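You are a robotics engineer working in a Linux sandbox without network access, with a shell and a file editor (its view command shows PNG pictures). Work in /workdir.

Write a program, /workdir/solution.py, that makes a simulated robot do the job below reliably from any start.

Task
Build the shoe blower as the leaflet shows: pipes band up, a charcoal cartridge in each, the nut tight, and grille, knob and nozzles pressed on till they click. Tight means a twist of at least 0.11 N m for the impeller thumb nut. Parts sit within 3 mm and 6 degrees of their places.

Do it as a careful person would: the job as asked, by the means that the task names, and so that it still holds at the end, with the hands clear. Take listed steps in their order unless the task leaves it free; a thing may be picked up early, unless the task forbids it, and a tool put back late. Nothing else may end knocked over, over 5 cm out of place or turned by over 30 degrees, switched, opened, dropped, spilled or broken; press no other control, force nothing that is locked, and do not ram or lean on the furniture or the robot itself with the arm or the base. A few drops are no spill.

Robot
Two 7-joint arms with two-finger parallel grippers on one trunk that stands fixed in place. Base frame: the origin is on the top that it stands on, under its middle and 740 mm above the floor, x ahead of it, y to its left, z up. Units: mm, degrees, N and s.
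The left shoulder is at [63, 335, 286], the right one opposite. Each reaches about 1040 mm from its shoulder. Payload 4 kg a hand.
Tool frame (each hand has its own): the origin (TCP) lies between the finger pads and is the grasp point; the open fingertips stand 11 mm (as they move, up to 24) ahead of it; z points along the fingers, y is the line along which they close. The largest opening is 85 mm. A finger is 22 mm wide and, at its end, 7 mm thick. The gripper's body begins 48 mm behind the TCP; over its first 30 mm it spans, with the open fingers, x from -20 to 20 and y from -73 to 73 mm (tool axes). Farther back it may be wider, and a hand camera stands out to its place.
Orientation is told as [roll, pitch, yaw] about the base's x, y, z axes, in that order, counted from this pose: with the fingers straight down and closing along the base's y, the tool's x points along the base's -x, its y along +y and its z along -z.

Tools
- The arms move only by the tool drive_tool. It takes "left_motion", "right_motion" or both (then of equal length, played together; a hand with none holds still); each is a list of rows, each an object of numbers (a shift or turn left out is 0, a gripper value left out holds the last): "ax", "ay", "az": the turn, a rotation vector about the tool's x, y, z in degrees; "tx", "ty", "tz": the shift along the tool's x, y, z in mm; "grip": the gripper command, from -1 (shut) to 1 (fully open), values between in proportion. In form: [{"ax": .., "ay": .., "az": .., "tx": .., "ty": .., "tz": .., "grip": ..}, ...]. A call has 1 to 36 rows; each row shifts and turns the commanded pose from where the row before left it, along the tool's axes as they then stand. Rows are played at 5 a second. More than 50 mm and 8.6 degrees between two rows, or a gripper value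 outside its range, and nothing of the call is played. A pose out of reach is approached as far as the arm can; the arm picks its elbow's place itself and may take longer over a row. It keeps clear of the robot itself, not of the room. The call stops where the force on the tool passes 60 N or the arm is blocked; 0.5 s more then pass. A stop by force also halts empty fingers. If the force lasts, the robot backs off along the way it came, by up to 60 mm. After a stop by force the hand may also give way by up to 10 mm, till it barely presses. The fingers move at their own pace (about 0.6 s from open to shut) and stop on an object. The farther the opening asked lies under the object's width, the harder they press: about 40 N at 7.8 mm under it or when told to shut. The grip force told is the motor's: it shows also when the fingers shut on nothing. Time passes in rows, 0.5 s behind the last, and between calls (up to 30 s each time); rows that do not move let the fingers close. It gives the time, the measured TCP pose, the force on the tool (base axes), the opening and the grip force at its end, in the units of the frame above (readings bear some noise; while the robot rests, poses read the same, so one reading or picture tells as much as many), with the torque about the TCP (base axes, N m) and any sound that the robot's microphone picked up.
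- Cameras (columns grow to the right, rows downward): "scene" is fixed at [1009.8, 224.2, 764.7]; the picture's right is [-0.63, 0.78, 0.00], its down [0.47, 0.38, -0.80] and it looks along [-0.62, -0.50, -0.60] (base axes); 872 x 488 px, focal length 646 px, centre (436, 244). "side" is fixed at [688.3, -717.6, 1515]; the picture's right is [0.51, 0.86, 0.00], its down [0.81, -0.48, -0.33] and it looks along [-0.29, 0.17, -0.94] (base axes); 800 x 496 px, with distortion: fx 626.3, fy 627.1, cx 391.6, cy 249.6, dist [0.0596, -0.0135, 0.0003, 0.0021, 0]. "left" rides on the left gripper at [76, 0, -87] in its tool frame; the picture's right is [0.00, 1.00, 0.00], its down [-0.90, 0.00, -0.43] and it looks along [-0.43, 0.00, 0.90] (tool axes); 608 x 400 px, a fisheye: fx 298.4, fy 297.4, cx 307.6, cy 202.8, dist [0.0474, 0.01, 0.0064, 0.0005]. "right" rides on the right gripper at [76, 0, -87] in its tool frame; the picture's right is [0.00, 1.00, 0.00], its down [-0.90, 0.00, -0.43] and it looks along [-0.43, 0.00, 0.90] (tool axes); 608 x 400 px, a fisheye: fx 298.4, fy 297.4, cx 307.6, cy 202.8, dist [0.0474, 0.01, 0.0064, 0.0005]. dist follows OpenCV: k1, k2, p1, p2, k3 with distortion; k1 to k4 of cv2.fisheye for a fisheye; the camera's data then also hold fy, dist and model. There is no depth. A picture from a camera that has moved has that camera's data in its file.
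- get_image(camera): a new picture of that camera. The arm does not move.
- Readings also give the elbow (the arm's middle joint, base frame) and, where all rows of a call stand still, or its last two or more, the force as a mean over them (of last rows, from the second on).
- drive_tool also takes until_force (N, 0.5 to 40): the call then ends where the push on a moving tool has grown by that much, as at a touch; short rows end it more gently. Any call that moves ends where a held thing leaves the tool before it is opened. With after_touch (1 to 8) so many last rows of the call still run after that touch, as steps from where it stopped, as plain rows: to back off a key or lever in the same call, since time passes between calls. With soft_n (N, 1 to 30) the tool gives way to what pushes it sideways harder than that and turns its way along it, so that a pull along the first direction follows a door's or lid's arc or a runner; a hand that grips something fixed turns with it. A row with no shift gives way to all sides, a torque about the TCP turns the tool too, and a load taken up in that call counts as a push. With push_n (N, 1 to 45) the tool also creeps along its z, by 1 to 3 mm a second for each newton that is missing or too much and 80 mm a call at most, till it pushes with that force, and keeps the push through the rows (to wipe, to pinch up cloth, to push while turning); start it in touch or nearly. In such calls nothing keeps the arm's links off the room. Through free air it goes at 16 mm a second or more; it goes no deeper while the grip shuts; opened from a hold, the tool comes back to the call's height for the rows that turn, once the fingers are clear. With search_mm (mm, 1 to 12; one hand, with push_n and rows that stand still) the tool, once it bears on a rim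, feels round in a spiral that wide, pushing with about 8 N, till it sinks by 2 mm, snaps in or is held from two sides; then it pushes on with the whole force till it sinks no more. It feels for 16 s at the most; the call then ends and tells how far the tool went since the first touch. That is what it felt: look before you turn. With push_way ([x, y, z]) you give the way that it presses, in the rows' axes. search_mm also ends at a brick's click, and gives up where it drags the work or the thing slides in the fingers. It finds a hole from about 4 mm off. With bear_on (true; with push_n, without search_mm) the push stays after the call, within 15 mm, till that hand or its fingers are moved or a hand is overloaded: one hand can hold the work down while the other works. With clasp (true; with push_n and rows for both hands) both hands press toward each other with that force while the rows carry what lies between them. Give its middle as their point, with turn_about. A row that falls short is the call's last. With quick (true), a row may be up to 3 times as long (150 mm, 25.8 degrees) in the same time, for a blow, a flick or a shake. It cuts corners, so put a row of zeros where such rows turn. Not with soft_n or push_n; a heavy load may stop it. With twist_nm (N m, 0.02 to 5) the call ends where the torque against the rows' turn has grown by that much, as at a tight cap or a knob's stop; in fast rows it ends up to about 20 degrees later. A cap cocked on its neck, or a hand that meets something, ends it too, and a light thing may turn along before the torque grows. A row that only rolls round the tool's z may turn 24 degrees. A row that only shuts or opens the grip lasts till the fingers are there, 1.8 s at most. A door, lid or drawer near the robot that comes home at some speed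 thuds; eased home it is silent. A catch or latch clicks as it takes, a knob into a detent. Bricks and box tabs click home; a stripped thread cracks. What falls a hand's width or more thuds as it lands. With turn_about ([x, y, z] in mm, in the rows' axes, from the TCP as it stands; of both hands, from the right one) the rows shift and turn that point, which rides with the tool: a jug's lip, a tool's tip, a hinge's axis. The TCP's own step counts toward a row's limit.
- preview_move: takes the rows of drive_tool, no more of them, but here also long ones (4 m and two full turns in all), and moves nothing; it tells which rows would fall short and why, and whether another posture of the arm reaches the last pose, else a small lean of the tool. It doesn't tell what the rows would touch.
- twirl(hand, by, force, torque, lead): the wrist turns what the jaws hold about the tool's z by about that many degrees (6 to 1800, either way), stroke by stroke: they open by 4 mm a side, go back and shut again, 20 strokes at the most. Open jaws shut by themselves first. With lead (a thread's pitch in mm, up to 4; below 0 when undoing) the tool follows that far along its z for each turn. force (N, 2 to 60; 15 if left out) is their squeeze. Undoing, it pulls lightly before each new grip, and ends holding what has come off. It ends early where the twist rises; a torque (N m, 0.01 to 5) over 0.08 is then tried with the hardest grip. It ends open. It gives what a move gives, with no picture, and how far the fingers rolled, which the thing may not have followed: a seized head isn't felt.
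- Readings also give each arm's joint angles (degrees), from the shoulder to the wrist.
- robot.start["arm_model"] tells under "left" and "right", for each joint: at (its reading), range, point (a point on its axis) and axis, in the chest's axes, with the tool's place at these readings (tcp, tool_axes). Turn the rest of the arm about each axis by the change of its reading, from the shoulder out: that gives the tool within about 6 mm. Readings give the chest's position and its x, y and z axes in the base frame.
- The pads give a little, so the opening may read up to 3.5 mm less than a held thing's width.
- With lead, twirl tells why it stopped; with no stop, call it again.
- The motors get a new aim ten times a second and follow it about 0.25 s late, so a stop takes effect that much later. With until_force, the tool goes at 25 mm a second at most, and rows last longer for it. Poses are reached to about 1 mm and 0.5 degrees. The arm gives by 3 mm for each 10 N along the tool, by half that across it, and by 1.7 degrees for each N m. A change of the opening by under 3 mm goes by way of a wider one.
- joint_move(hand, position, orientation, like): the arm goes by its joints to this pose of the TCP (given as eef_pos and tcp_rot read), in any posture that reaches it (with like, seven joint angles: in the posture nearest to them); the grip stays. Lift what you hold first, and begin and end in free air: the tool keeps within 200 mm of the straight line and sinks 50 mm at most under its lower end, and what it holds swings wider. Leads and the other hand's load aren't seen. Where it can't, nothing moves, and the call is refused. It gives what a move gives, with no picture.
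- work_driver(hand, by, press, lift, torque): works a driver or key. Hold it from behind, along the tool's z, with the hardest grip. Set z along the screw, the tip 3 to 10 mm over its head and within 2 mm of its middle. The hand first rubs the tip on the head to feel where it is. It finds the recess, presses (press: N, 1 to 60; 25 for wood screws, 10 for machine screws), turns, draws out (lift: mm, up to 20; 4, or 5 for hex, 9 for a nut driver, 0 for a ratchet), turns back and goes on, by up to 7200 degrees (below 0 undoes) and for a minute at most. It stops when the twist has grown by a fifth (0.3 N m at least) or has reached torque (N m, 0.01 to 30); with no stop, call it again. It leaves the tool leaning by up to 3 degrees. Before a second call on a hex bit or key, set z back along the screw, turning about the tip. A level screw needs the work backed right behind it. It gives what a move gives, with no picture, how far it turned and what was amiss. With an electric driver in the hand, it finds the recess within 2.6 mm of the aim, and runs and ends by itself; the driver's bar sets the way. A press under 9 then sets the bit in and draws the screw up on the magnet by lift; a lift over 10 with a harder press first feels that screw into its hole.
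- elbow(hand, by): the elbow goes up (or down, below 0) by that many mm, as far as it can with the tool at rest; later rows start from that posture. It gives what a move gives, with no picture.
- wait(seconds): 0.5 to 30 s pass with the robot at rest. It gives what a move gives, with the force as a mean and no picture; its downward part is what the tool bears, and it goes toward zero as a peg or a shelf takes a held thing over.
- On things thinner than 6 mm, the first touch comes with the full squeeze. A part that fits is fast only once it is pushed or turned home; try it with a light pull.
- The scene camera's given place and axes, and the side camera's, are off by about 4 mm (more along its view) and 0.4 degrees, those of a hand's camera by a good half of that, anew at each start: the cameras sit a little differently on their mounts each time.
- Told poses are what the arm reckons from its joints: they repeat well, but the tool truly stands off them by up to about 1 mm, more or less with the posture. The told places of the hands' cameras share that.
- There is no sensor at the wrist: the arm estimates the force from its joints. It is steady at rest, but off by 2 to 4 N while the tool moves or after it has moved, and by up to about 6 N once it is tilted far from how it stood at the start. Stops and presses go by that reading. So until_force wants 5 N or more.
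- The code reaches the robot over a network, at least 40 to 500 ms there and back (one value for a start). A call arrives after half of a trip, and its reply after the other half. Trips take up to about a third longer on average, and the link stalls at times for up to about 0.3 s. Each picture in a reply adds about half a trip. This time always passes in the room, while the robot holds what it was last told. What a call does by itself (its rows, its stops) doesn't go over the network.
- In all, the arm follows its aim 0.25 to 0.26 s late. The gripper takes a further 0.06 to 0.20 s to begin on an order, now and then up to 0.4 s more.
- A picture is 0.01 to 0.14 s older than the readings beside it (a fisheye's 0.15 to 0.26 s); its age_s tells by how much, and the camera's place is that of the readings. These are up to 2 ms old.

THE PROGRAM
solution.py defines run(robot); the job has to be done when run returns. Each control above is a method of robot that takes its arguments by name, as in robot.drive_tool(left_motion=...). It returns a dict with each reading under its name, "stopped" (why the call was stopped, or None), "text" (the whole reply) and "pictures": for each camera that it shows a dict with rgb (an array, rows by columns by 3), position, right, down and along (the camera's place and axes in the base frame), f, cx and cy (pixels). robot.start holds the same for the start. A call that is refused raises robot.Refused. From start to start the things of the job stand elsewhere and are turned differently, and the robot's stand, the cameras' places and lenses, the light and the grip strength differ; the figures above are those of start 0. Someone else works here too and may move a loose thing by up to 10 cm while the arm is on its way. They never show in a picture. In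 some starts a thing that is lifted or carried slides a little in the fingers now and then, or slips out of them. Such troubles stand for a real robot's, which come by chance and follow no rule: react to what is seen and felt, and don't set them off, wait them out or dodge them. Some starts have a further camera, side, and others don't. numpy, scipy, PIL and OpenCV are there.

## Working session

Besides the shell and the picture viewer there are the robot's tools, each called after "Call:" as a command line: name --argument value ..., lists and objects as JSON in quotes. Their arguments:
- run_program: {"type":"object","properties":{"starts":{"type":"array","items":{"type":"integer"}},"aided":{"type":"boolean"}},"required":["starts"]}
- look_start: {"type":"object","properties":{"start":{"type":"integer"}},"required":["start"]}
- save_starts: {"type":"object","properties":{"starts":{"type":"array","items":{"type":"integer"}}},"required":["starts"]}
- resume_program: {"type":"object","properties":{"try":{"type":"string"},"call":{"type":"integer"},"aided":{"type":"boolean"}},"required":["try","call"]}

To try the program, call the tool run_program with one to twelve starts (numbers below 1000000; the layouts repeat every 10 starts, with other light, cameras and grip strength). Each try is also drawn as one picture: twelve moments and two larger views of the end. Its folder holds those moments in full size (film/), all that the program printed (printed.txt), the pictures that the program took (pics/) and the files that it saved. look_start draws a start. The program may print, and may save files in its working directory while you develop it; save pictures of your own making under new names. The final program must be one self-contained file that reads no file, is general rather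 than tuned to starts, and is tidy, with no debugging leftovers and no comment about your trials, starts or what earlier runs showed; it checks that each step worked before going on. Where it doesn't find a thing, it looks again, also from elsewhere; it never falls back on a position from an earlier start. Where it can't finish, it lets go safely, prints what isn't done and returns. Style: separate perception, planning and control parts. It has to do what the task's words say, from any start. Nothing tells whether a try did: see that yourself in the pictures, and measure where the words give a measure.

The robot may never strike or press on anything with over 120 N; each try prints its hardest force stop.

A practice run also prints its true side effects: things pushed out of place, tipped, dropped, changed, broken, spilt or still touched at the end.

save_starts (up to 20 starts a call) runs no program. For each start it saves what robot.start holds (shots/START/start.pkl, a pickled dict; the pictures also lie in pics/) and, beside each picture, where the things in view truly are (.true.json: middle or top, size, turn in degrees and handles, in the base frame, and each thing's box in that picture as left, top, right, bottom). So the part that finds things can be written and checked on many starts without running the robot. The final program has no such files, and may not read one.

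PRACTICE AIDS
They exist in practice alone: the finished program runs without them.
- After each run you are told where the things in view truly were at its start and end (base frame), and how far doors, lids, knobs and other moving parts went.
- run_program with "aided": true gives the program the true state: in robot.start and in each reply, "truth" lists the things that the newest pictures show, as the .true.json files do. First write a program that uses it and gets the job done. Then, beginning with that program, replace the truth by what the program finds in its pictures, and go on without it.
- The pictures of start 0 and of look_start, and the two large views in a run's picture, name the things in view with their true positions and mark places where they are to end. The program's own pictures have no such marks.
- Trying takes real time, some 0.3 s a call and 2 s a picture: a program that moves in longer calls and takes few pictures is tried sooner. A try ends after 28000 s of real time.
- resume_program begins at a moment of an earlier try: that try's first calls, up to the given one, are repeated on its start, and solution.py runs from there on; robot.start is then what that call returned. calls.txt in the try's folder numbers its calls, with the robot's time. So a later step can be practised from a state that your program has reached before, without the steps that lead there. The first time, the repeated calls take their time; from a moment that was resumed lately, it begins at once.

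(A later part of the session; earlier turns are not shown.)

```bash
cd /workdir; cat src/30_planning.py src/40_control.py
```

```text
# ----------------------------------------------------------------- Planning

WRIST_BEHIND = 309.5             # from the TCP back to the wrist
WRIST_SPAN = (252.0, 722.0)      # how near to the shoulder and how far from it the wrist gets
POLE = [(0, 0, 75, 0, 120), (0, 0, 35, 0, 1000)]
LEANS = (0, 8, -8, 16, -16, 24, -24)
OPEN = 85.0

# Where the hand looks at the table from: distance and bearing from the shoulder, and height.
LOOKOUTS = [(400, 0, 330), (400, -55, 330), (400, 50, 330), (260, 50, 330), (550, 25, 300), (550, -25, 300),
            (260, -45, 330), (420, 72, 330), (560, 55, 300), (560, -60, 300), (640, 0, 270)]


@dataclass(frozen=True)
class Pose:
    """A pose of the TCP in which the fingers close along a level line."""
    at: np.ndarray
    heading: float       # bearing of the camera's side, counted on through full turns
    lean: float = 0.0    # of the wrist toward the camera's side

    @property
    def axes(self):
        return turn("z", self.heading) @ np.diag([1.0, -1.0, -1.0]) @ turn("y", -self.lean)

    def shifted(self, by):
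        return replace(self, at=self.at + by)

    def raised(self, z):
        return replace(self, at=point(self.at, max(z, self.at[2])))


@dataclass(frozen=True)
class Reach:
    """Where an arm gets to from its shoulder."""
    shoulder: np.ndarray

    def outward(self, at):
        return bearing(at - self.shoulder)

    def pose(self, distance, outward, z, roll=0.0):
        return Pose(point(self.shoulder + distance * toward(outward), z), outward + roll)

    def allows(self, pose):
        span = np.linalg.norm(pose.at - WRIST_BEHIND * pose.axes[:, 2] - self.shoulder)
        return WRIST_SPAN[0] < span < WRIST_SPAN[1]

    def lifted(self, pose):
        """The pose, raised as far as it takes to keep the wrist off the shoulder."""
        poses = (pose.shifted(rise * UP) for rise in range(0, 200, 10))
        return next(filter(self.allows, poses), pose)

    def way(self, start, goal, swing=False):
        """Poses from start to goal, a row apart: straight, or in a swing round the shoulder."""
        def spread(pose):
            xy = (gap(pose.at, self.shoulder), self.outward(pose.at)) if swing else pose.at[:2]
            return np.array([*xy, pose.at[2], pose.heading, pose.lean])

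        def gather(a, b, z, heading, lean):
            return Pose(self.pose(a, b, z).at if swing else np.array([a, b, z]), heading, lean)

        first, last = spread(start), spread(goal)
        moved = (last - first)[:3] * (1, np.radians(max(first[0], last[0])) if swing else 1, 1)
        count = max(np.linalg.norm(moved) / 35, np.linalg.norm((last - first)[3:]) / 7.5, 1)
        return [gather(*values) for values in np.linspace(first, last, int(np.ceil(count)) + 1)[1:]]


def hand_points(opening):
    """Points all over the gripper, its camera and the wrist, in the tool frame."""
    boxes = [((40, 100), (-25, 25), (-120, -70)), ((0, 82), (-48, 48), (-200, -140)),
             ((-42, 42), (-42, 42), (-260, -78))]
    shapes = gripper_shapes(opening) + [np.array(list(product(*box))) for box in boxes]
    return np.vstack([np.linspace(a, b, 5) for corners in shapes for a, b in combinations(corners, 2)])


def clearance(points, columns, base):
    """The least distance from the points to the columns and to the base."""
    x, y, radius, _, top = np.array(columns, float).T
    beside = np.hypot(points[:, :1] - x, points[:, 1:2] - y) - radius
    over = points[:, 2:] - top
    return min(np.hypot(np.maximum(beside, 0), np.maximum(over, 0)).min(), base.distance(points).min())


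def grasp_pose(kind, foot, heading, lean):
    """The pose in which the fingers hold an upright part that has its foot here."""
    angle = np.radians(lean)
    drop = tip_ahead(2 * kind.radius - kind.squash) * np.cos(angle) + 11 * abs(np.sin(angle))
    waist = (kind.tips + min(kind.shoulder, kind.tips + 36)) / 2
    z = kind.tips + drop
    return Pose(foot + z * UP + (z - waist) * np.tan(angle) * toward(heading), heading, lean)


def loose_opening(kind):
    """The opening with which the fingers pass a part on both sides."""
    return 2 * kind.radius + 14


def travel_height(bench, kind=None):
    """The height of the TCP at which the hand, with a part of this kind in it, clears everything."""
    return bench.tallest + 50 + (kind.tips if kind else 0)


def best_pose(reach, bench, kind, foot, lean):
    """The best pose with this lean to hold a part that has its foot here, after its merit."""
    others = [column for column in bench.columns if gap(column, foot) > 5] + POLE
    points, rated = hand_points(loose_opening(kind)), [(-np.inf, None)]
    for roll in range(-150, 151, 10):
        pose = grasp_pose(kind, foot, reach.outward(foot) + roll, lean)
        if reach.allows(pose) and reach.allows(pose.raised(travel_height(bench, kind))):
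            room = clearance(pose.at + points @ pose.axes.T, others, bench.base)
            rated.append((min(room, 12) + 3 * min(room - 4, 0) - abs(roll) / 40 - abs(lean) / 8, pose))
    return max(rated, key=lambda entry: entry[0])


def plan_grasp(reach, bench, parts, spot):
    """Chooses one of these parts, and a grasp with whose lean it can also be brought to its spot on the base."""
    kind, rated = parts[0].kind, []
    for lean in LEANS:
        placing, _ = best_pose(reach, bench, kind, bench.base.place(spot, kind.seat), lean)
        for part in parts:
            picking, pose = best_pose(reach, bench, kind, part.at, lean)
            rated.append((picking + placing + 5 * min(part.score, 1), part, pose))
    merit, part, pose = max(rated, key=lambda entry: entry[0])
    if merit == -np.inf:
        raise Trouble(f"the {kind.name} or its place is out of reach")
    return part, pose


def carrying_pose(hold, now, foot, heading):
    """The pose that stands the held part upright with its foot here, given the pose of its last picture."""
    pose = Pose(foot, heading, now.lean - hold.tilt)
    return pose.shifted(pose.axes @ now.axes.T @ (now.at - hold.foot))


def plan_stroke(reach, foot):
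    """The poses of one clockwise stroke round the nut; near the shoulder the wrist has to lean outward."""
    for lean, arc in product((0, 8, 16, 24), (90, 60, 37.5)):
        rolls = np.arange(arc, -arc - 1, -7.5)
        poses = [grasp_pose(NUT, foot, reach.outward(foot) + roll, lean) for roll in rolls]
        if all(map(reach.allows, poses)):
            return poses
    raise Trouble("the nut is out of reach")


class Aim:
    """Where a mouth is likeliest to be, given the places at which a part did not go in."""

    def __init__(self, guess):
        steps = np.arange(-3.5, 3.6, 0.1)
        self.places = point(guess, 0) + list(product(steps, steps, [0]))
        self.odds = self._near(guess, 0.85)

    def _near(self, at, spread):
        return np.exp(-((self.places - point(at, 0)) ** 2).sum(1) / (2 * spread ** 2))

    def missed(self, at):
        self.odds *= 1 - 0.75 * self._near(at, 0.65)

    @property
    def best(self):
        return self.places[self.odds.argmax()]


# ------------------------------------------------------------------ Control

class Dropped(Trouble):
    """The part has left the fingers."""


class Stuck(Trouble):
    """The arm does not get on from its posture."""


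class Arm:
    """One arm with its gripper. Every move starts from the measured pose."""

    def __init__(self, robot, side):
        self.robot, self.side, self.reading = robot, side, robot.start
        first, second = robot.start["arm_model"][side]["point"][:2]
        shoulder = point(first, second[2]) @ np.array(robot.start["chest axes"])
        self.reach = Reach(robot.start["chest position"] + shoulder)
        self.sounds = []

    def read(self, name):
        return self.reading[f"{self.side}_{name}"]

    @property
    def at(self):
        return np.array(self.read("eef_pos"), float)

    @property
    def axes(self):
        return turn("xyz", self.read("tcp_rot")) @ np.diag([-1.0, 1.0, -1.0])

    @property
    def pose(self):
        wound = self.reach.outward(self.at) + self.read("joint angles")[6] * (1 if self.side == "right" else -1)
        heading = wound + wrap(bearing(self.axes[:, 0]) - wound)
        return Pose(self.at, heading, -np.degrees(np.arcsin(self.axes[2, 0])))

    def play(self, rows, **limit):
        """Plays these rows; tells whether the given limit of force or twist ended them."""
        self.reading = self.robot.drive_tool(**{f"{self.side}_motion": rows}, **limit)
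        self.sounds.append(str(self.reading.get("heard") or ""))
        stopped = self.reading["stopped"]
        if stopped and "left the tool" in stopped:
            raise Dropped("it slipped out of the fingers")
        if "out of reach" in self.reading["text"]:
            raise Stuck("the arm fell short of its pose")
        if stopped and not (limit and "asked" in stopped):
            raise Trouble(f"the arm was {stopped}")
        return bool(stopped)

    def follow(self, poses, opening=None, **limit):
        """Goes through these poses and comes to rest; tells whether the limit ended the move."""
        at, axes, rows = self.at, self.axes, []
        for pose in poses + poses[-1:]:
            turned = Rotation.from_matrix(axes.T @ pose.axes).as_rotvec(degrees=True)
            rows.append(dict(zip(("tx", "ty", "tz", "ax", "ay", "az"),
                                 map(float, [*(pose.at - at) @ axes, *turned]))))
            at, axes = pose.at, pose.axes
        if opening is not None:
            rows[0]["grip"] = opening / 42.5 - 1
        return any(self.play(rows[first:first + 36], **limit) for first in range(0, len(rows), 36))

    def move(self, goal, opening=None):
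        self.follow(self.reach.way(self.pose, goal), opening)

    def travel(self, goal, height, opening=None):
        """Goes to the goal by way of this height."""
        start, way = self.pose, self.reach.way
        up, over = start.raised(height), goal.raised(height)
        self.follow(way(start, up) + way(up, over, swing=True) + way(over, goal), opening)

    def shift(self, by, step=10.0, force=None):
        """Shifts the tool without turning it. With a force, tells whether a touch ended the move."""
        count = int(np.clip(np.ceil(np.linalg.norm(by) / step), 1, 35))
        rows = [dict(zip(("tx", "ty", "tz"), map(float, by @ self.axes / count)))] * count
        return self.play(rows + [{}], **({"until_force": force} if force else {}))

    def grip(self, opening, settle=0):
        self.play([{"grip": opening / 42.5 - 1}] + [{}] * settle)

    def holds(self, opening):
        """Whether the fingers still press on something of this width."""
        return self.read("opening") > opening - 4 and self.read("grasp_force") > 1.5

    def reset(self, pose):
        """Goes by the joints to this pose, in a posture like the one that the arm began in."""
        angles = Rotation.from_matrix(pose.axes @ np.diag([-1.0, 1.0, -1.0])).as_euler("xyz", degrees=True)
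        like = [*self.robot.start[f"{self.side}_joint angles"][:6], 0.0]
        try:
            self.reading = self.robot.joint_move(hand=self.side, position=pose.at.tolist(),
                                                 orientation=angles.tolist(), like=like)
        except self.robot.Refused as refusal:
            raise Trouble(f"the arm is stuck: {refusal}") from refusal
```

```bash
cd /workdir; cat src/50_job.py; cat dev/spy.py dev/sum.py dev/seg.sh dev/ev.py dev/ov.py dev/ed.py /tmp/e1.py
```

```text
# ------------------------------------------------------------------ The job

TOUCH = 9.0                      # the push that counts as a touch
PRESSES = (15.0, 22.0, 30.0)     # the pushes that are tried in turn on a part that has to click


class BaseMoved(Trouble):
    """The base is no longer where it was."""


class Missing(Trouble):
    """A thing was looked for everywhere in vain."""


class Builder:
    """Carries out the leaflet's steps with the right arm and its camera."""

    def __init__(self, robot):
        self.robot, self.arm, self.bench = robot, Arm(robot, "right"), Bench()
        self.reach, self.mount, self.wood, self.hold = self.arm.reach, np.zeros(6), None, None
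        self.tight = False

    # Looking

    def look(self):
        if self.hold and not self.arm.holds(self.hold.opening):
            raise Dropped("it slipped out of the fingers")
        view = View(self.robot.get_image(camera="right")["pictures"]["right"], self.mount, self.wood)
        view.hide_hand(self.arm.at, self.arm.axes, self.arm.read("opening"))
        if self.wood is None:
            self.wood = view.wood = wood_tone([view])
        if self.hold:
            self.hold.track(view)
        return view

    @property
    def safe_height(self):
        return travel_height(self.bench, self.hold and self.hold.kind)

    def look_from(self, pose):
        self.arm.travel(pose, self.safe_height, None if self.hold else OPEN)
        return self.look()

    def lookouts(self, near=None):
        """Poses to look at the table from, first from both sides of a given place."""
        poses = [self.reach.pose(*place) for place in LOOKOUTS]
        if near is not None:
            distance = np.clip(gap(near, self.reach.shoulder), 220, 580)
            poses[:0] = [self.reach.pose(distance, self.reach.outward(near), 270, roll) for roll in (0, 130)]
        return [pose.raised(self.safe_height) for pose in poses]

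    def find_base(self):
        for pose in self.lookouts(self.bench.base and self.bench.base.at):
            view = self.look_from(pose)
            found = measure_base(view, search_base(view), self.bench.mounted, rough=True)
            if found.support > 0.6 and found.seen > 0.55:
                self.bench.base = found.as_base
                return
        raise Missing("the base was not found")

    def check_base(self, view, spot, glance=False):
        """Makes sure that the base has stayed, and takes over its new fit; of a glance only a good one."""
        found = measure_base(view, self.bench.base, self.bench.mounted)
        if glance and found.seen < 0.2:
            return
        if found.support < 0.5 or gap(found.as_base.place(spot), self.bench.base.place(spot)) > 8:
            raise BaseMoved("the base has been moved")
        if found.support > 0.8 or not glance:
            self.bench.base = found.as_base

    def calibrate(self):
        """Finds the base, and from views of it from four sides how the camera sits on its mount."""
        self.find_base()
        middle = self.bench.base.at
        distance, outward = np.clip(gap(middle, self.reach.shoulder), 150, 560), self.reach.outward(middle)
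        poses = [self.reach.pose(distance, outward, 200, roll) for roll in (-135, -45, 45, 135)]
        views = [self.look_from(self.reach.lifted(pose)) for pose in poses]
        found = measure_mount(views, self.bench.base)
        if found.support < 0.8:
            raise Trouble("the base was not seen clearly")
        self.bench.base, self.mount, self.wood = found.as_base, found.mount, wood_tone(views)

    def survey(self, kinds, near=None):
        """Looks around until enough parts of these kinds are known."""
        for pose in self.lookouts(near):
            if all(self.bench.lacks(kind) <= 0 for kind in kinds):
                return
            self.bench.note(self.look_from(pose))

    # Picking up

    def approach(self, kind, spot):
        """Brings the open fingers just over a part of this kind; returns its foot and the grasp."""
        near = self.arm.at
        for _ in range(8):
            if not self.bench.known(kind):
                self.survey([kind], near)
            if not self.bench.known(kind):
                break
            part, first = plan_grasp(self.reach, self.bench, self.bench.known(kind), spot)
            near, top = part.at, part.at[2] + kind.height
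            seen = self.bench.note(self.look_from(first.raised(top + 80)))
            same = [other for other in seen if other.kind is kind and gap(other.at, near) < 15]
            if not same:
                self.bench.forget(kind, near)
                continue
            part, grasp = plan_grasp(self.reach, self.bench, same, spot)
            turned = np.abs(grasp.axes - first.axes).max() > 0.2
            self.arm.travel(grasp.raised(top + 36), self.safe_height * turned, loose_opening(kind))
            found = measure_part(self.look(), kind, part.at, 4.5)
            if found.support > 0.45:
                return point(found.at, part.at[2]), grasp.shifted(point(found.at - part.at, 0))
        raise Missing(f"no {kind.name} was found")

    def fetch(self, kind, spot):
        foot, grasp = self.approach(kind, spot)
        if gap(grasp.at, self.arm.at) > 0.8:
            self.arm.shift(point(grasp.at - self.arm.at, 0))
        if self.arm.shift(grasp.at - self.arm.at, step=5, force=TOUCH):
            raise Trouble(f"the fingers met something beside the {kind.name}")
        width = 2 * kind.radius - kind.squash
        self.arm.grip(width if kind.squash else 0, settle=6 if kind.squash else 1)
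        if not self.arm.holds(width) or self.arm.read("opening") > width + 4:
            raise Trouble(f"the fingers missed the {kind.name}")
        self.hold = Hold(kind, self.look(), foot, turn("z", self.arm.pose.heading), self.arm.read("opening"))
        self.bench.forget(kind, foot)
        if kind is PIPE:
            self.bench.pegs.append((*foot[:2], 11, 0, 55))
        self.arm.shift(55 * UP, step=10)
        self.look()

    def release(self):
        kind, self.hold = self.hold.kind, None
        self.arm.grip(loose_opening(kind))
        self.arm.shift((kind.height - kind.tips + 25) * UP, step=20)

    def put_back(self):
        """Stands the held part where it came from."""
        hold, heading = self.hold, self.reach.outward(self.hold.origin)
        self.look_from(carrying_pose(hold, self.arm.pose, hold.origin + 55 * UP, heading))
        self.arm.shift(point(hold.origin - hold.foot, 0))
        self.arm.shift((hold.origin[2] - hold.foot[2] - 1) * UP, step=5, force=TOUCH)
        self.release()
        self.bench.loose.append(Part(hold.kind, hold.origin))

    # Putting in place

    def mouth_in(self, view, spot, guess):
        """Where the mouth for the held part stands. That of a pipe is measured on the pipe itself."""
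        kind = self.hold.kind
        if kind not in (CARTRIDGE, NOZZLE):
            return self.bench.base.place(spot, kind.mouth)
        if kind is NOZZLE:
            view.hide_part(CARTRIDGE, point(guess, CARTRIDGE.seat + CARTRIDGE.sunk), np.eye(3))
        found = measure_part(view, PIPE, point(guess, PIPE.seat), 3, sunk=90)
        return point(found.at if found.support > 0.65 else guess, kind.mouth)

    def hover(self, spot):
        """Brings the held part high over its spot; returns where the mouth is."""
        hold, kind = self.hold, self.hold.kind
        if abs(hold.tilt) > 4 and kind is not PIPE:
            raise Trouble(f"the {kind.name} has tilted in the fingers")
        _, pose = best_pose(self.reach, self.bench, kind, self.bench.base.place(spot, kind.seat),
                            self.arm.pose.lean - hold.tilt)
        if pose is None:
            raise Trouble(f"the {kind.name} does not reach its place as it is held")
        foot = self.bench.base.place(spot, kind.mouth + 55) - 15 * toward(pose.heading)
        view = self.look_from(carrying_pose(hold, self.arm.pose, foot, pose.heading))
        self.check_base(view, spot)
        return self.mouth_in(view, spot, self.bench.base.place(spot))

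    def line_up(self, spot, mouth):
        """Stands the held part upright just over the mouth; returns where that is, as seen from there."""
        hold = self.hold
        for corrections in range(4):
            goal = mouth + (13 if hold.kind is NOZZLE else 7) * UP
            if abs(hold.tilt) > 4 and hold.kind is not PIPE:
                raise Trouble(f"the {hold.kind.name} has tilted in the fingers")
            if abs(hold.tilt) > 1.2:
                self.arm.move(carrying_pose(hold, self.arm.pose, goal, self.arm.pose.heading))
            elif gap(goal, hold.foot) > 0.3 + 0.2 * corrections or abs(goal[2] - hold.foot[2]) > 3:
                self.arm.shift(goal - hold.foot, step=15)
            else:
                break
            view = self.look()
            self.check_base(view, spot, glance=True)
            mouth = self.mouth_in(view, spot, mouth)
        return mouth

    def lower(self, force):
        """Lowers the held part until it pushes with this force; returns how far it still is from home."""
        kind = self.hold.kind
        self.arm.shift((kind.seat - (0 if kind.squash else 10) - self.hold.foot[2]) * UP, step=2, force=force)
        self.look()
        if self.hold.foot[2] < kind.seat - 6:
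            raise BaseMoved(f"the {kind.name} met nothing")
        return self.hold.foot[2] - kind.seat

    def push_home(self):
        """Tries the held part where it is; tells whether it went home, with a click if it has one."""
        self.arm.sounds.clear()
        left = self.lower(TOUCH)
        if not self.hold.kind.clicks:
            return left < 2.2
        for force in PRESSES:
            if left < 7 and "snap" not in "".join(self.arm.sounds):
                left = self.lower(force)
        return "snap" in "".join(self.arm.sounds)

    def insert(self, spot):
        """Lines the held part up and feels for the mouth with light touches until it is home."""
        hold = self.hold
        for _ in range(2):
            aim = Aim(self.line_up(spot, self.hover(spot)))
            for _ in range(14):
                if self.push_home():
                    return
                aim.missed(hold.foot)
                self.arm.shift((hold.kind.mouth + 3 - hold.foot[2]) * UP)
                self.look()
                if abs(hold.tilt) > 1.2:
                    break
                self.arm.shift(point(aim.best - hold.foot, 0))
        raise Trouble(f"the {hold.kind.name} does not go in")

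    def shows(self, view, kind, spot, z, within=3.0):
        """Whether a view shows a part of this kind on its spot, with its foot at this height."""
        due = self.bench.base.place(spot, z)
        found = measure_part(view, kind, due, 4.5, kind.sunk)
        return found.support > 0.45 and gap(found.at, due) < within

    def in_place(self, kind, spot):
        """Looks from two sides whether a part sits in its place."""
        for roll in (0, 100):
            foot = self.bench.base.place(spot, kind.seat)
            pose = Pose(foot + (kind.height + 55) * UP, self.reach.outward(foot) + roll)
            view = self.look_from(self.reach.lifted(pose.raised(self.safe_height)))
            self.check_base(view, spot)
            if self.shows(view, kind, spot, kind.seat):
                return True
        return False

    def mount_part(self, kind, spot):
        if (kind, spot) not in self.bench.done:
            if not self.hold:
                self.fetch(kind, spot)
            self.insert(spot)
            self.bench.done.append((kind, spot))
            self.release()
            if self.shows(self.look(), kind, spot, kind.seat):
                return
        if not self.in_place(kind, spot):
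            self.bench.done.pop()
            raise Dropped(f"the {kind.name} is not in its place")

    def tighten(self):
        """Turns the nut, which rests on the shaft, stroke by stroke until it has twice held against the twist."""
        stroke = plan_stroke(self.reach, self.bench.base.place(FAN, NUT_HOME))
        over = stroke[len(stroke) // 2].shifted(45 * UP)
        if gap(over.at, self.arm.at) > 10:
            self.look_from(over)
        self.arm.move(over, loose_opening(NUT))
        self.check_base(self.look(), FAN)
        stroke = plan_stroke(self.reach, self.bench.base.place(FAN, NUT_HOME))
        self.arm.move(stroke[0].shifted(20 * UP))
        if self.arm.shift(stroke[0].at - self.arm.at, step=4, force=TOUCH):
            raise Trouble("the fingers met something beside the nut")
        arc, held = stroke[0].heading - stroke[-1].heading, 0
        for _ in range(int((NUT_TURNS + 2) * 360 / arc)):
            self.arm.grip(0)
            if not self.arm.holds(2 * NUT.radius):
                raise BaseMoved("the fingers missed the nut")
            held = held + 1 if self.arm.follow(stroke[1:], twist_nm=NUT_TWIST) else 0
            self.arm.grip(loose_opening(NUT))
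            if held == 2:
                break
            self.arm.follow([pose for pose in stroke[::-1] if pose.heading > self.arm.pose.heading] or stroke[:1])
        self.arm.shift(35 * UP)
        view = self.look()
        self.check_base(view, FAN)
        self.tight = held == 2 and self.shows(view, NUT, FAN, NUT_HOME, within=2.0)
        if not self.tight:
            raise Trouble("the nut is not tight")

    # Dealing with troubles

    def back_out(self):
        """Takes the hand out of the work, empty."""
        if self.hold:
            self.put_back()
        else:
            self.arm.grip(min(self.arm.read("opening") + 10, OPEN))
            self.arm.shift(30 * UP)

    def unstick(self):
        """Takes the arm up and into an easy posture."""
        pose = self.lookouts()[0]
        with suppress(Stuck):
            self.arm.shift(max(pose.at[2] - self.arm.at[2], 0) * UP, step=30)
        self.arm.reset(pose)
        self.back_out()

    def find_again(self):
        """Looks for a part that has fallen."""
        kind = STEPS[len(self.bench.done)][0]
        self.survey([kind], self.arm.at)

    def attempt(self, action):
        """Carries out an action; after a trouble it puts that right and begins the action again."""
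        remedy = None
        for tries_left in range(9, -1, -1):
            try:
                if remedy:
                    remedy()
                return action()
            except Trouble as trouble:
                if isinstance(trouble, Dropped):
                    self.hold = None
                if isinstance(trouble, Missing) or not tries_left:
                    raise
                remedies = {BaseMoved: self.look_for_base, Dropped: self.find_again, Stuck: self.unstick}
                remedy = remedies.get(type(trouble), self.back_out)

    def look_for_base(self):
        if not self.hold:
            self.back_out()
        self.find_base()

    def build(self):
        idle = Arm(self.robot, "left")
        idle.travel(idle.reach.pose(340, 45, 400, 60), 400)
        self.attempt(self.calibrate)
        self.attempt(partial(self.survey, KINDS))
        for kind, spot in STEPS:
            self.attempt(partial(self.mount_part, kind, spot))
            if kind is NUT:
                self.attempt(self.tighten)

    def leave(self):
        """Lets go of what the hand holds and takes it clear of the work."""
        with suppress(Trouble, self.robot.Refused):
            if self.hold:
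                self.put_back()
        with suppress(Trouble, self.robot.Refused):
            self.arm.grip(min(self.arm.read("opening") + 14, OPEN))
            self.arm.travel(self.lookouts()[0], self.safe_height, OPEN)

    def left_undone(self):
        steps = [f"fit a {kind.name}" for kind, _ in STEPS[len(self.bench.done):]]
        return steps if self.tight else ["tighten the nut"] + steps


def run(robot):
    builder = Builder(robot)
    try:
        builder.build()
    except (Trouble, robot.Refused) as trouble:
        print(f"Stopped: {trouble}. Not done: {', '.join(builder.left_undone())}.")
    builder.leave()


# ---- development logging
import pickle as _pk, time as _tm, traceback as _tb, os as _os
np.set_printoptions(precision=2, suppress=True, linewidth=220)
_LOG = open('log.txt', 'w'); _S = dict(n=0, truth=[], b=None, quiet=0, t0=_tm.time())
def _log(*a): print(*a, file=_LOG, flush=True)
def _wrap(owner, name, after=None, before=None):
    g = globals()
    f = g[name] if owner is None else getattr(owner, name)
    def w(*a, **k):
        if before: before(*a, **k)
        r = f(*a, **k)
        if after: after(r, *a, **k)
        return r
    if owner is None: g[name] = w
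    else: setattr(owner, name, w)
def _nm(x):
    if isinstance(x, Kind): return x.name
    if isinstance(x, Part): return f'{x.kind.name}@{x.at[:2].round(0)}'
    if isinstance(x, Pose): return f'pose{x.at.round(0)}h{x.heading:.0f}l{x.lean:.0f}'
    if isinstance(x, View): return 'view'
    if isinstance(x, (list, tuple)) and x and isinstance(x[0], (Kind, Part, Pose)): return '[' + ','.join(map(_nm, x)) + ']'
    return str(x)
_play = Arm.play
def _aplay(self, rows, **k):
    try: return _play(self, rows, **k)
    finally:
        r = self.reading; p = self.pose
        what = f'{len(rows)}rows' + ''.join(f' {a}={v}' for a, v in k.items())
        st = (r['stopped'] or '').split(';')[0].replace('(right hand)', '').replace('the force on the tool changed by as much as was asked', 'FORCE')
        _log(f"    t{r['clock']:.0f} {what} -> {self.at} h{p.heading:.0f} l{p.lean:.1f} F{self.read('ft_force')} Tz{self.read('torque')[2]} op{self.read('opening')}/{self.read('grasp_force')}", st, r.get('heard') or '')
        if 'short' in r['text'] or 'reach' in r['text']: _log('    TEXT', [l for l in r['text'].split('\n') if 'short' in l or 'reach' in l], self.read('joint angles'))
Arm.play = _aplay
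class _Robot:
    def __init__(s, r): s.r = r
    def __getattr__(s, n): return getattr(s.r, n)
    def get_image(s, **k):
        r = s.r.get_image(**k); _S['n'] += 1; _S['truth'] = r.get('truth', []); b = _S['b']
        h = b.hold
        _pk.dump(dict(pic=r['pictures']['right'], at=b.arm.at, axes=b.arm.axes, op=b.arm.read('opening'), truth=_S['truth'], mount=b.mount, wood=b.wood,
                      base=b.bench.base and (b.bench.base.at, b.bench.base.yaw), mounted=b.bench.mounted,
                      hold=h and (h.kind.name, h.in_view, h.opening)), open(f"v{_S['n']:03d}.pkl", 'wb'))
        _log(f"  pic {_S['n']}")
        return r
def _fit(f): return f'{f.at} s{f.support:.2f} v{f.seen:.2f}'
def _true(at, r=25):
    ts = [t for t in _S['truth'] if gap(t['centre'], at) < r and t['name'] != 'blower base']
    return ' '.join(f"<{t['name'].split()[-1]} {t['centre'][:2]} z{t['foot_top_z'][0]} t{t['tilt']}>" for t in ts)
def _q(d):
    def f(*a, **k): _S['quiet'] += d
    return f
_wrap(None, 'find_kind', before=_q(1), after=_q(-1))
_wrap(None, 'measure_part', lambda r, v, kind, at, *a, **k: _S['quiet'] or _log('      part', kind.name, _fit(r), 'off', r.at - at, _true(at)))
_track = Hold.track
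def _htrack(h, v):
    foot, axes = v.at + v.axes @ h.in_view[0], v.axes @ h.in_view[1]; _track(h, v); d = (h.foot - foot) @ axes
    _log('      held', h.foot, f'tilt {h.tilt:.1f}', f'SLID {d}' if np.abs(d).max() > .05 else '', _true(h.foot, 8))
Hold.track = _htrack
_wrap(Hold, '__init__', lambda r, h, kind, v, foot, axes, op: _log('      grip', h.foot, 'off', (h.foot - foot) @ axes, len(h.edges)))
_wrap(None, 'measure_base', lambda r, v, b, c, **k: _log('      base', _fit(r), f'yaw {r.as_base.yaw:.2f} off', r.at[:2] - b.at[:2]))
_wrap(None, 'measure_mount', lambda r, v, b: _log('      mount', _fit(r), r.mount))
_wrap(Bench, 'note', lambda r, s, v: _log('      note', *[f'{p.kind.name[:3]}({p.at[0]:.0f},{p.at[1]:.0f}){p.score:.1f}' for p in r], '| lacks', [k.name[:3] + str(s.lacks(k)) for k in KINDS if s.lacks(k)]))
_wrap(None, 'plan_grasp', lambda r, reach, *a: _log('      plan', _nm(r[0]), _nm(r[1]), f'roll {r[1].heading - reach.outward(r[1].at):.0f}'))
for _n, _f in list(vars(Builder).items()):
    if callable(_f) and _n not in ('look', 'look_from', 'lookouts', 'check_base', '__init__', 'mouth_in', 'shows', 'push_home', 'attempt'):
        _wrap(Builder, _n, before=lambda s, *a, _n=_n, **k: _log(_n.upper(), *map(_nm, a)))
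_wrap(Builder, '__init__', before=lambda s, r: _S.update(b=s))
_ti = Trouble.__init__
Trouble.__init__ = lambda s, *a: (_log('!! TROUBLE', type(s).__name__, *a), _ti(s, *a))[1]
_run = run
def run(robot):
    try: _run(_Robot(robot))
    except Exception: _log(_tb.format_exc()); print(_tb.format_exc()[-150:])
    _log('END real', round(_tm.time() - _S['t0']), 'cpu', round(_tm.process_time()), 'pics', _S['n'])
import sys,re,glob
# one line per attempt: sum.py RUNGLOB [all]
for d in sorted(glob.glob('/workdir/runs/'+sys.argv[1])):
    L=open(d+'/log.txt').read().split('\n'); print('==',d.split('/')[-1],[l for l in L if l.startswith('END')],*[l.strip()[6:] for l in L if l.startswith('      mount')])
    cur='';pic=0;odd=False
    def flush():
        if cur and (odd or len(sys.argv)>2): print(cur)
    for i,l in enumerate(L):
        if l.startswith('  pic'): pic=int(l.split()[1])
        if l.startswith('MOUNT_PART'): flush(); cur='%s@%d:'%(l.split()[1][:4],pic); odd=False; n=0
        elif l.startswith('!!'): cur+=' !![%d %s]'%(pic,l[11:70]); odd=True
        elif l.startswith('      plan'): pl=re.search(r'l(-?\d+) roll (-?\d+)',l); 
        elif l.startswith('INSERT'): cur+=' L%s/r%s'%pl.groups()
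        elif l.startswith('LOWER'):
            z=[x for x in L[i+1:i+5] if x.startswith('      held')]; n+=1
            cur+=' %s>%s%s'%(l.split()[1][:-2],re.search(r'(-?[\d.]+) *\] tilt',z[0])[1][:5] if z else '?','*' if 'snap' in L[i+1] else ''); odd|=n>1
        elif l.startswith('RELEASE'):
            z=[x for x in L[i+1:i+7] if x.startswith('      part')]
            if z:
                m=re.search(r's([\d.]+) v[\d.]+ off \[ *(\S+) +(\S+)',z[0]); g=(float(m[2])**2+float(m[3])**2)**.5; cur+=' chk s%s d%.1f'%(m[1],g); odd|=g>1.3 or float(m[1])<.55
        elif 'twist_nm' in l: cur+='!' if 'stopped' in l else '.'
        elif 'SLID' in l: cur+=' SLID@%d'%pic; odd=True
        elif l.startswith('    TEXT') and 'left hand' not in l: cur+=' SHORT'; odd=True
    flush()
#!/bin/bash
# seg.sh RUN from_pic to_pic [width]
awk -v a=$2 -v b=$3 '/^  pic /{n=$2} n>=a && n<=b' /workdir/runs/$1/log.txt | sed 's/stopped in row/row/; s/until_force=/uf/; s/^ *//' | cut -c1-${4:-170}
import sys; sys.path[:0]=['/workdir/dev','/tmp']
from geo import pic_of, truth_of, glob, pickle, json
from sol_lib import *
import time
np.set_printoptions(precision=2,suppress=True,linewidth=200)
CAM=np.array([[0,-.9026,-.4305],[1,0,0],[0,-.4305,.9026]])  # camera axes (columns) in the tool frame
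def view_of(png,mount=np.zeros(6),wood=None,opening=85):
    v=View(pic_of(png),mount,wood); axes=v.told_axes@CAM.T; at=v.told_at-axes@[76,0,-87]
    v.hide_hand(at,axes,opening); v.tool=(at,axes); return v
NAMES={'fan impeller':IMPELLER,'impeller thumb nut':NUT,'fan cowl':COWL,'filter pad':PAD,'intake grille':GRILLE,'timer knob':KNOB,'air pipe':PIPE,'charcoal cartridge':CARTRIDGE,'air nozzle':NOZZLE}
def draw(v,outline,at,axes=np.eye(3),im=None,scale=1,col=(255,0,255)):
    im=cv2.resize(v.rgb,None,fx=scale,fy=scale,interpolation=cv2.INTER_CUBIC) if im is None else im
    for p in v.project(at+outline[:,:3]@axes.T): cv2.circle(im,tuple(int(round((k+.5)*scale-.5)) for k in p),0 if scale<3 else 1,col,-1)
    return im
def pk(run,n,mount=None):
    d=pickle.load(open(f'/workdir/runs/{run}/v{n:03d}.pkl','rb'))
    v=View(d['pic'],d['mount'] if mount is None else mount,d['wood']); v.hide_hand(d['at'],d['axes'],d['op']); v.d=d
    v.heading=bearing(d['axes'][:,0]); v.base=d['base'] and Base(*d['base']); return v
KIND={k.name:k for k in KINDS}
import sys; sys.path.insert(0,'/workdir/dev')
from ev import *
from PIL import Image
def tile(v,kind=None,f=None,op=None,crop=(190,150,430,380),sc=2,txt=''):
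    im=cv2.resize(v.rgb,None,fx=sc,fy=sc,interpolation=cv2.INTER_CUBIC)
    im=(255*(im/255.)**0.6).astype(np.uint8)
    if f is not None:
        o=part_outline(kind,(v.at-f.at)@f.axes,narrowed=op/(2*kind.radius) if kind.squash and op else 1.0)
        o=o[~np.isnan(v.read(v.free,f.at+o[:,:3]@f.axes.T))]
        draw(v,o,f.at,f.axes,im,sc)
    im=im[crop[1]*sc:crop[3]*sc,crop[0]*sc:crop[2]*sc].copy(); cv2.putText(im,txt,(4,14),0,0.5,(255,0,255),1); return im
def sheet(T,cols=4,name='/tmp/m.png'):
    while len(T)%cols: T.append(0*T[0])
    Image.fromarray(np.vstack([np.hstack(T[i:i+cols]) for i in range(0,len(T),cols)])).save(name)
def sub(s,a,b):
    assert s.count(a)==1,(s.count(a),a); return s.replace(a,b)
def between(s,a,b,new):
    i=s.index(a); j=s.index(b,i) if b else len(s); return s[:i]+new+s[j:]
STEPS=STEPS[:2]
```

```bash
cd /workdir; ls runs/014_start12 | head -30; cut -c1-190 runs/014_start12/log.txt | head -70
```

```text
calls.txt
film
film.png
log.txt
pics
printed.txt
solution.py
v001.pkl
v002.pkl
v003.pkl
v004.pkl
v005.pkl
v006.pkl
v007.pkl
v008.pkl
v009.pkl
v010.pkl
v011.pkl
v012.pkl
v013.pkl
v014.pkl
v015.pkl
v016.pkl
v017.pkl
v018.pkl
v019.pkl
v020.pkl
v021.pkl
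v022.pkl
v023.pkl
BUILD
    t8 36rows -> [351.  542.3 399.4] h76 l-0.0 F[1.5, 0.1, 0.6] Tz-0.29 op85.1/0.0  
    t10 6rows -> [299.8 570.4 399.3] h105 l0.1 F[1.1, 0.1, 0.4] Tz-0.11 op85.1/0.0  
CALIBRATE
FIND_BASE
    t16 28rows -> [ 460.5 -329.9  329.7] h0 l-0.1 F[1.0, 0.2, 0.1] Tz0.03 op85.1/0.2  
  pic 1
      base [ 319.7  -351.17    1.48] s0.69 v0.92 yaw 80.84 off [2.3  2.73]
    t22 22rows -> [ 319.1 -351.2  200.3] h-140 l0.1 F[0.9, 1.8, 0.2] Tz-0.02 op85.1/0.0  
  pic 2
    t27 16rows -> [ 318.9 -351.5  200.6] h-49 l0.0 F[0.1, 2.6, -0.8] Tz0.06 op85.1/0.0  
  pic 3
    t31 15rows -> [ 320.3 -351.5  200. ] h40 l0.2 F[2.7, 3.1, -0.1] Tz0.06 op85.1/0.0  
  pic 4
    t35 15rows -> [ 319.4 -350.8  199.6] h130 l-0.2 F[-0.6, 2.4, -0.5] Tz0.01 op85.1/0.1  
  pic 5
      base [ 320.28 -356.53    0.35] s0.75 v0.85 yaw 81.05 off [ 0.58 -5.36]
      base [ 320.6  -353.25   -0.09] s0.77 v0.94 yaw 80.98 off [ 0.91 -2.08]
      base [ 317.46 -352.55   -0.08] s0.76 v0.93 yaw 81.15 off [-2.23 -1.38]
      base [ 316.77 -355.88    0.3 ] s0.71 v0.93 yaw 81.12 off [-2.93 -4.71]
      mount [ 318.82 -354.61    0.01] s0.76 v0.91 [ 2.17  0.42  0.29  0.06  0.05 -0.01]
!! TROUBLE Trouble the base was not seen clearly
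BACK_OUT
    t36 1rows -> [ 319.4 -350.8  199.6] h130 l-0.2 F[-0.8, 2.6, -0.6] Tz0.08 op85.1/0.1  
    t38 4rows -> [ 319.5 -350.7  230.4] h130 l-0.2 F[-0.1, 2.1, -2.0] Tz0.01 op85.1/0.0  
CALIBRATE
FIND_BASE
    t43 21rows -> [ 318.9 -350.8  269.6] h-5 l-0.1 F[-0.2, 1.5, -1.7] Tz-0.04 op85.1/0.1  
  pic 6
      base [ 319.82 -352.13    1.45] s0.65 v1.00 yaw 81.12 off [2.72 1.97]
    t49 22rows -> [ 319.8 -352.6  199.1] h-140 l-0.1 F[0.8, 1.5, -0.3] Tz0.02 op85.1/0.0  
  pic 7
    t53 15rows -> [ 320.8 -353.1  200.7] h-50 l-0.2 F[0.2, 2.7, -0.1] Tz-0.04 op85.1/0.0  
  pic 8
    t57 15rows -> [ 319.7 -351.5  199. ] h40 l0.3 F[-0.8, 1.8, 0.3] Tz-0.05 op85.1/0.0  
  pic 9
    t62 16rows -> [ 319.4 -351.4  200.7] h130 l0.1 F[0.9, 2.3, -1.1] Tz-0.09 op85.1/0.1  
  pic 10
      base [ 320.54 -356.57    0.07] s0.87 v0.85 yaw 81.05 off [ 0.72 -4.44]
      base [ 321.1  -353.49   -0.08] s0.73 v0.94 yaw 81.00 off [ 1.28 -1.36]
      base [ 317.44 -352.68    0.03] s0.72 v0.93 yaw 81.17 off [-2.38 -0.55]
      base [ 317.   -355.97    0.29] s0.71 v0.92 yaw 81.10 off [-2.82 -3.84]
      mount [ 319.02 -354.65    0.  ] s0.76 v0.91 [2.   0.96 0.15 0.18 0.11 0.03]
!! TROUBLE Trouble the base was not seen clearly
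BACK_OUT
    t63 1rows -> [ 319.4 -351.4  200.7] h130 l0.1 F[0.8, 2.4, -0.8] Tz-0.04 op85.1/0.0  
    t65 4rows -> [ 319.4 -351.2  230.4] h130 l0.1 F[0.6, 1.3, -1.2] Tz0.0 op85.1/0.0  
CALIBRATE
FIND_BASE
    t70 22rows -> [ 320.3 -353.2  270.5] h-5 l0.2 F[1.5, 0.8, -1.2] Tz0.01 op85.1/0.0  
  pic 11
      base [ 319.57 -352.32    1.52] s0.66 v1.00 yaw 81.11 off [1.47 1.28]
    t76 22rows -> [ 319.3 -352.7  200.2] h-140 l-0.2 F[1.3, 2.8, 0.9] Tz0.07 op85.1/0.1  
  pic 12
    t80 16rows -> [ 319.1 -352.5  199.7] h-50 l-0.0 F[0.3, 1.2, 0.7] Tz0.06 op85.1/0.1  
  pic 13
    t85 15rows -> [ 319.4 -352.1  199.7] h40 l-0.0 F[1.5, 1.7, -0.2] Tz0.06 op85.1/0.0  
  pic 14
    t89 16rows -> [ 319.2 -352.3  200. ] h130 l-0.1 F[0.5, 1.9, -1.2] Tz-0.01 op85.1/0.0  
  pic 15
      base [ 320.17 -356.62    0.79] s0.69 v0.85 yaw 81.05 off [ 0.6 -4.3]
      base [ 320.78 -353.44    0.22] s0.60 v0.93 yaw 80.98 off [ 1.2  -1.12]
      base [ 317.87 -352.38    0.11] s0.69 v0.93 yaw 81.20 off [-1.71 -0.06]
      base [ 317.16 -356.03    0.29] s0.73 v0.92 yaw 81.14 off [-2.41 -3.72]
      mount [ 318.99 -354.68    0.01] s0.66 v0.91 [1.54 0.42 0.72 0.09 0.14 0.04]
!! TROUBLE Trouble the base was not seen clearly
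BACK_OUT
    t90 1rows -> [ 319.2 -352.3  200. ] h130 l-0.2 F[1.0, 1.7, -1.5] Tz0.06 op85.1/0.0  
    t92 4rows -> [ 319.5 -352.2  230.5] h130 l-0.1 F[1.2, 1.9, -1.6] Tz-0.09 op85.1/0.1  
CALIBRATE
```

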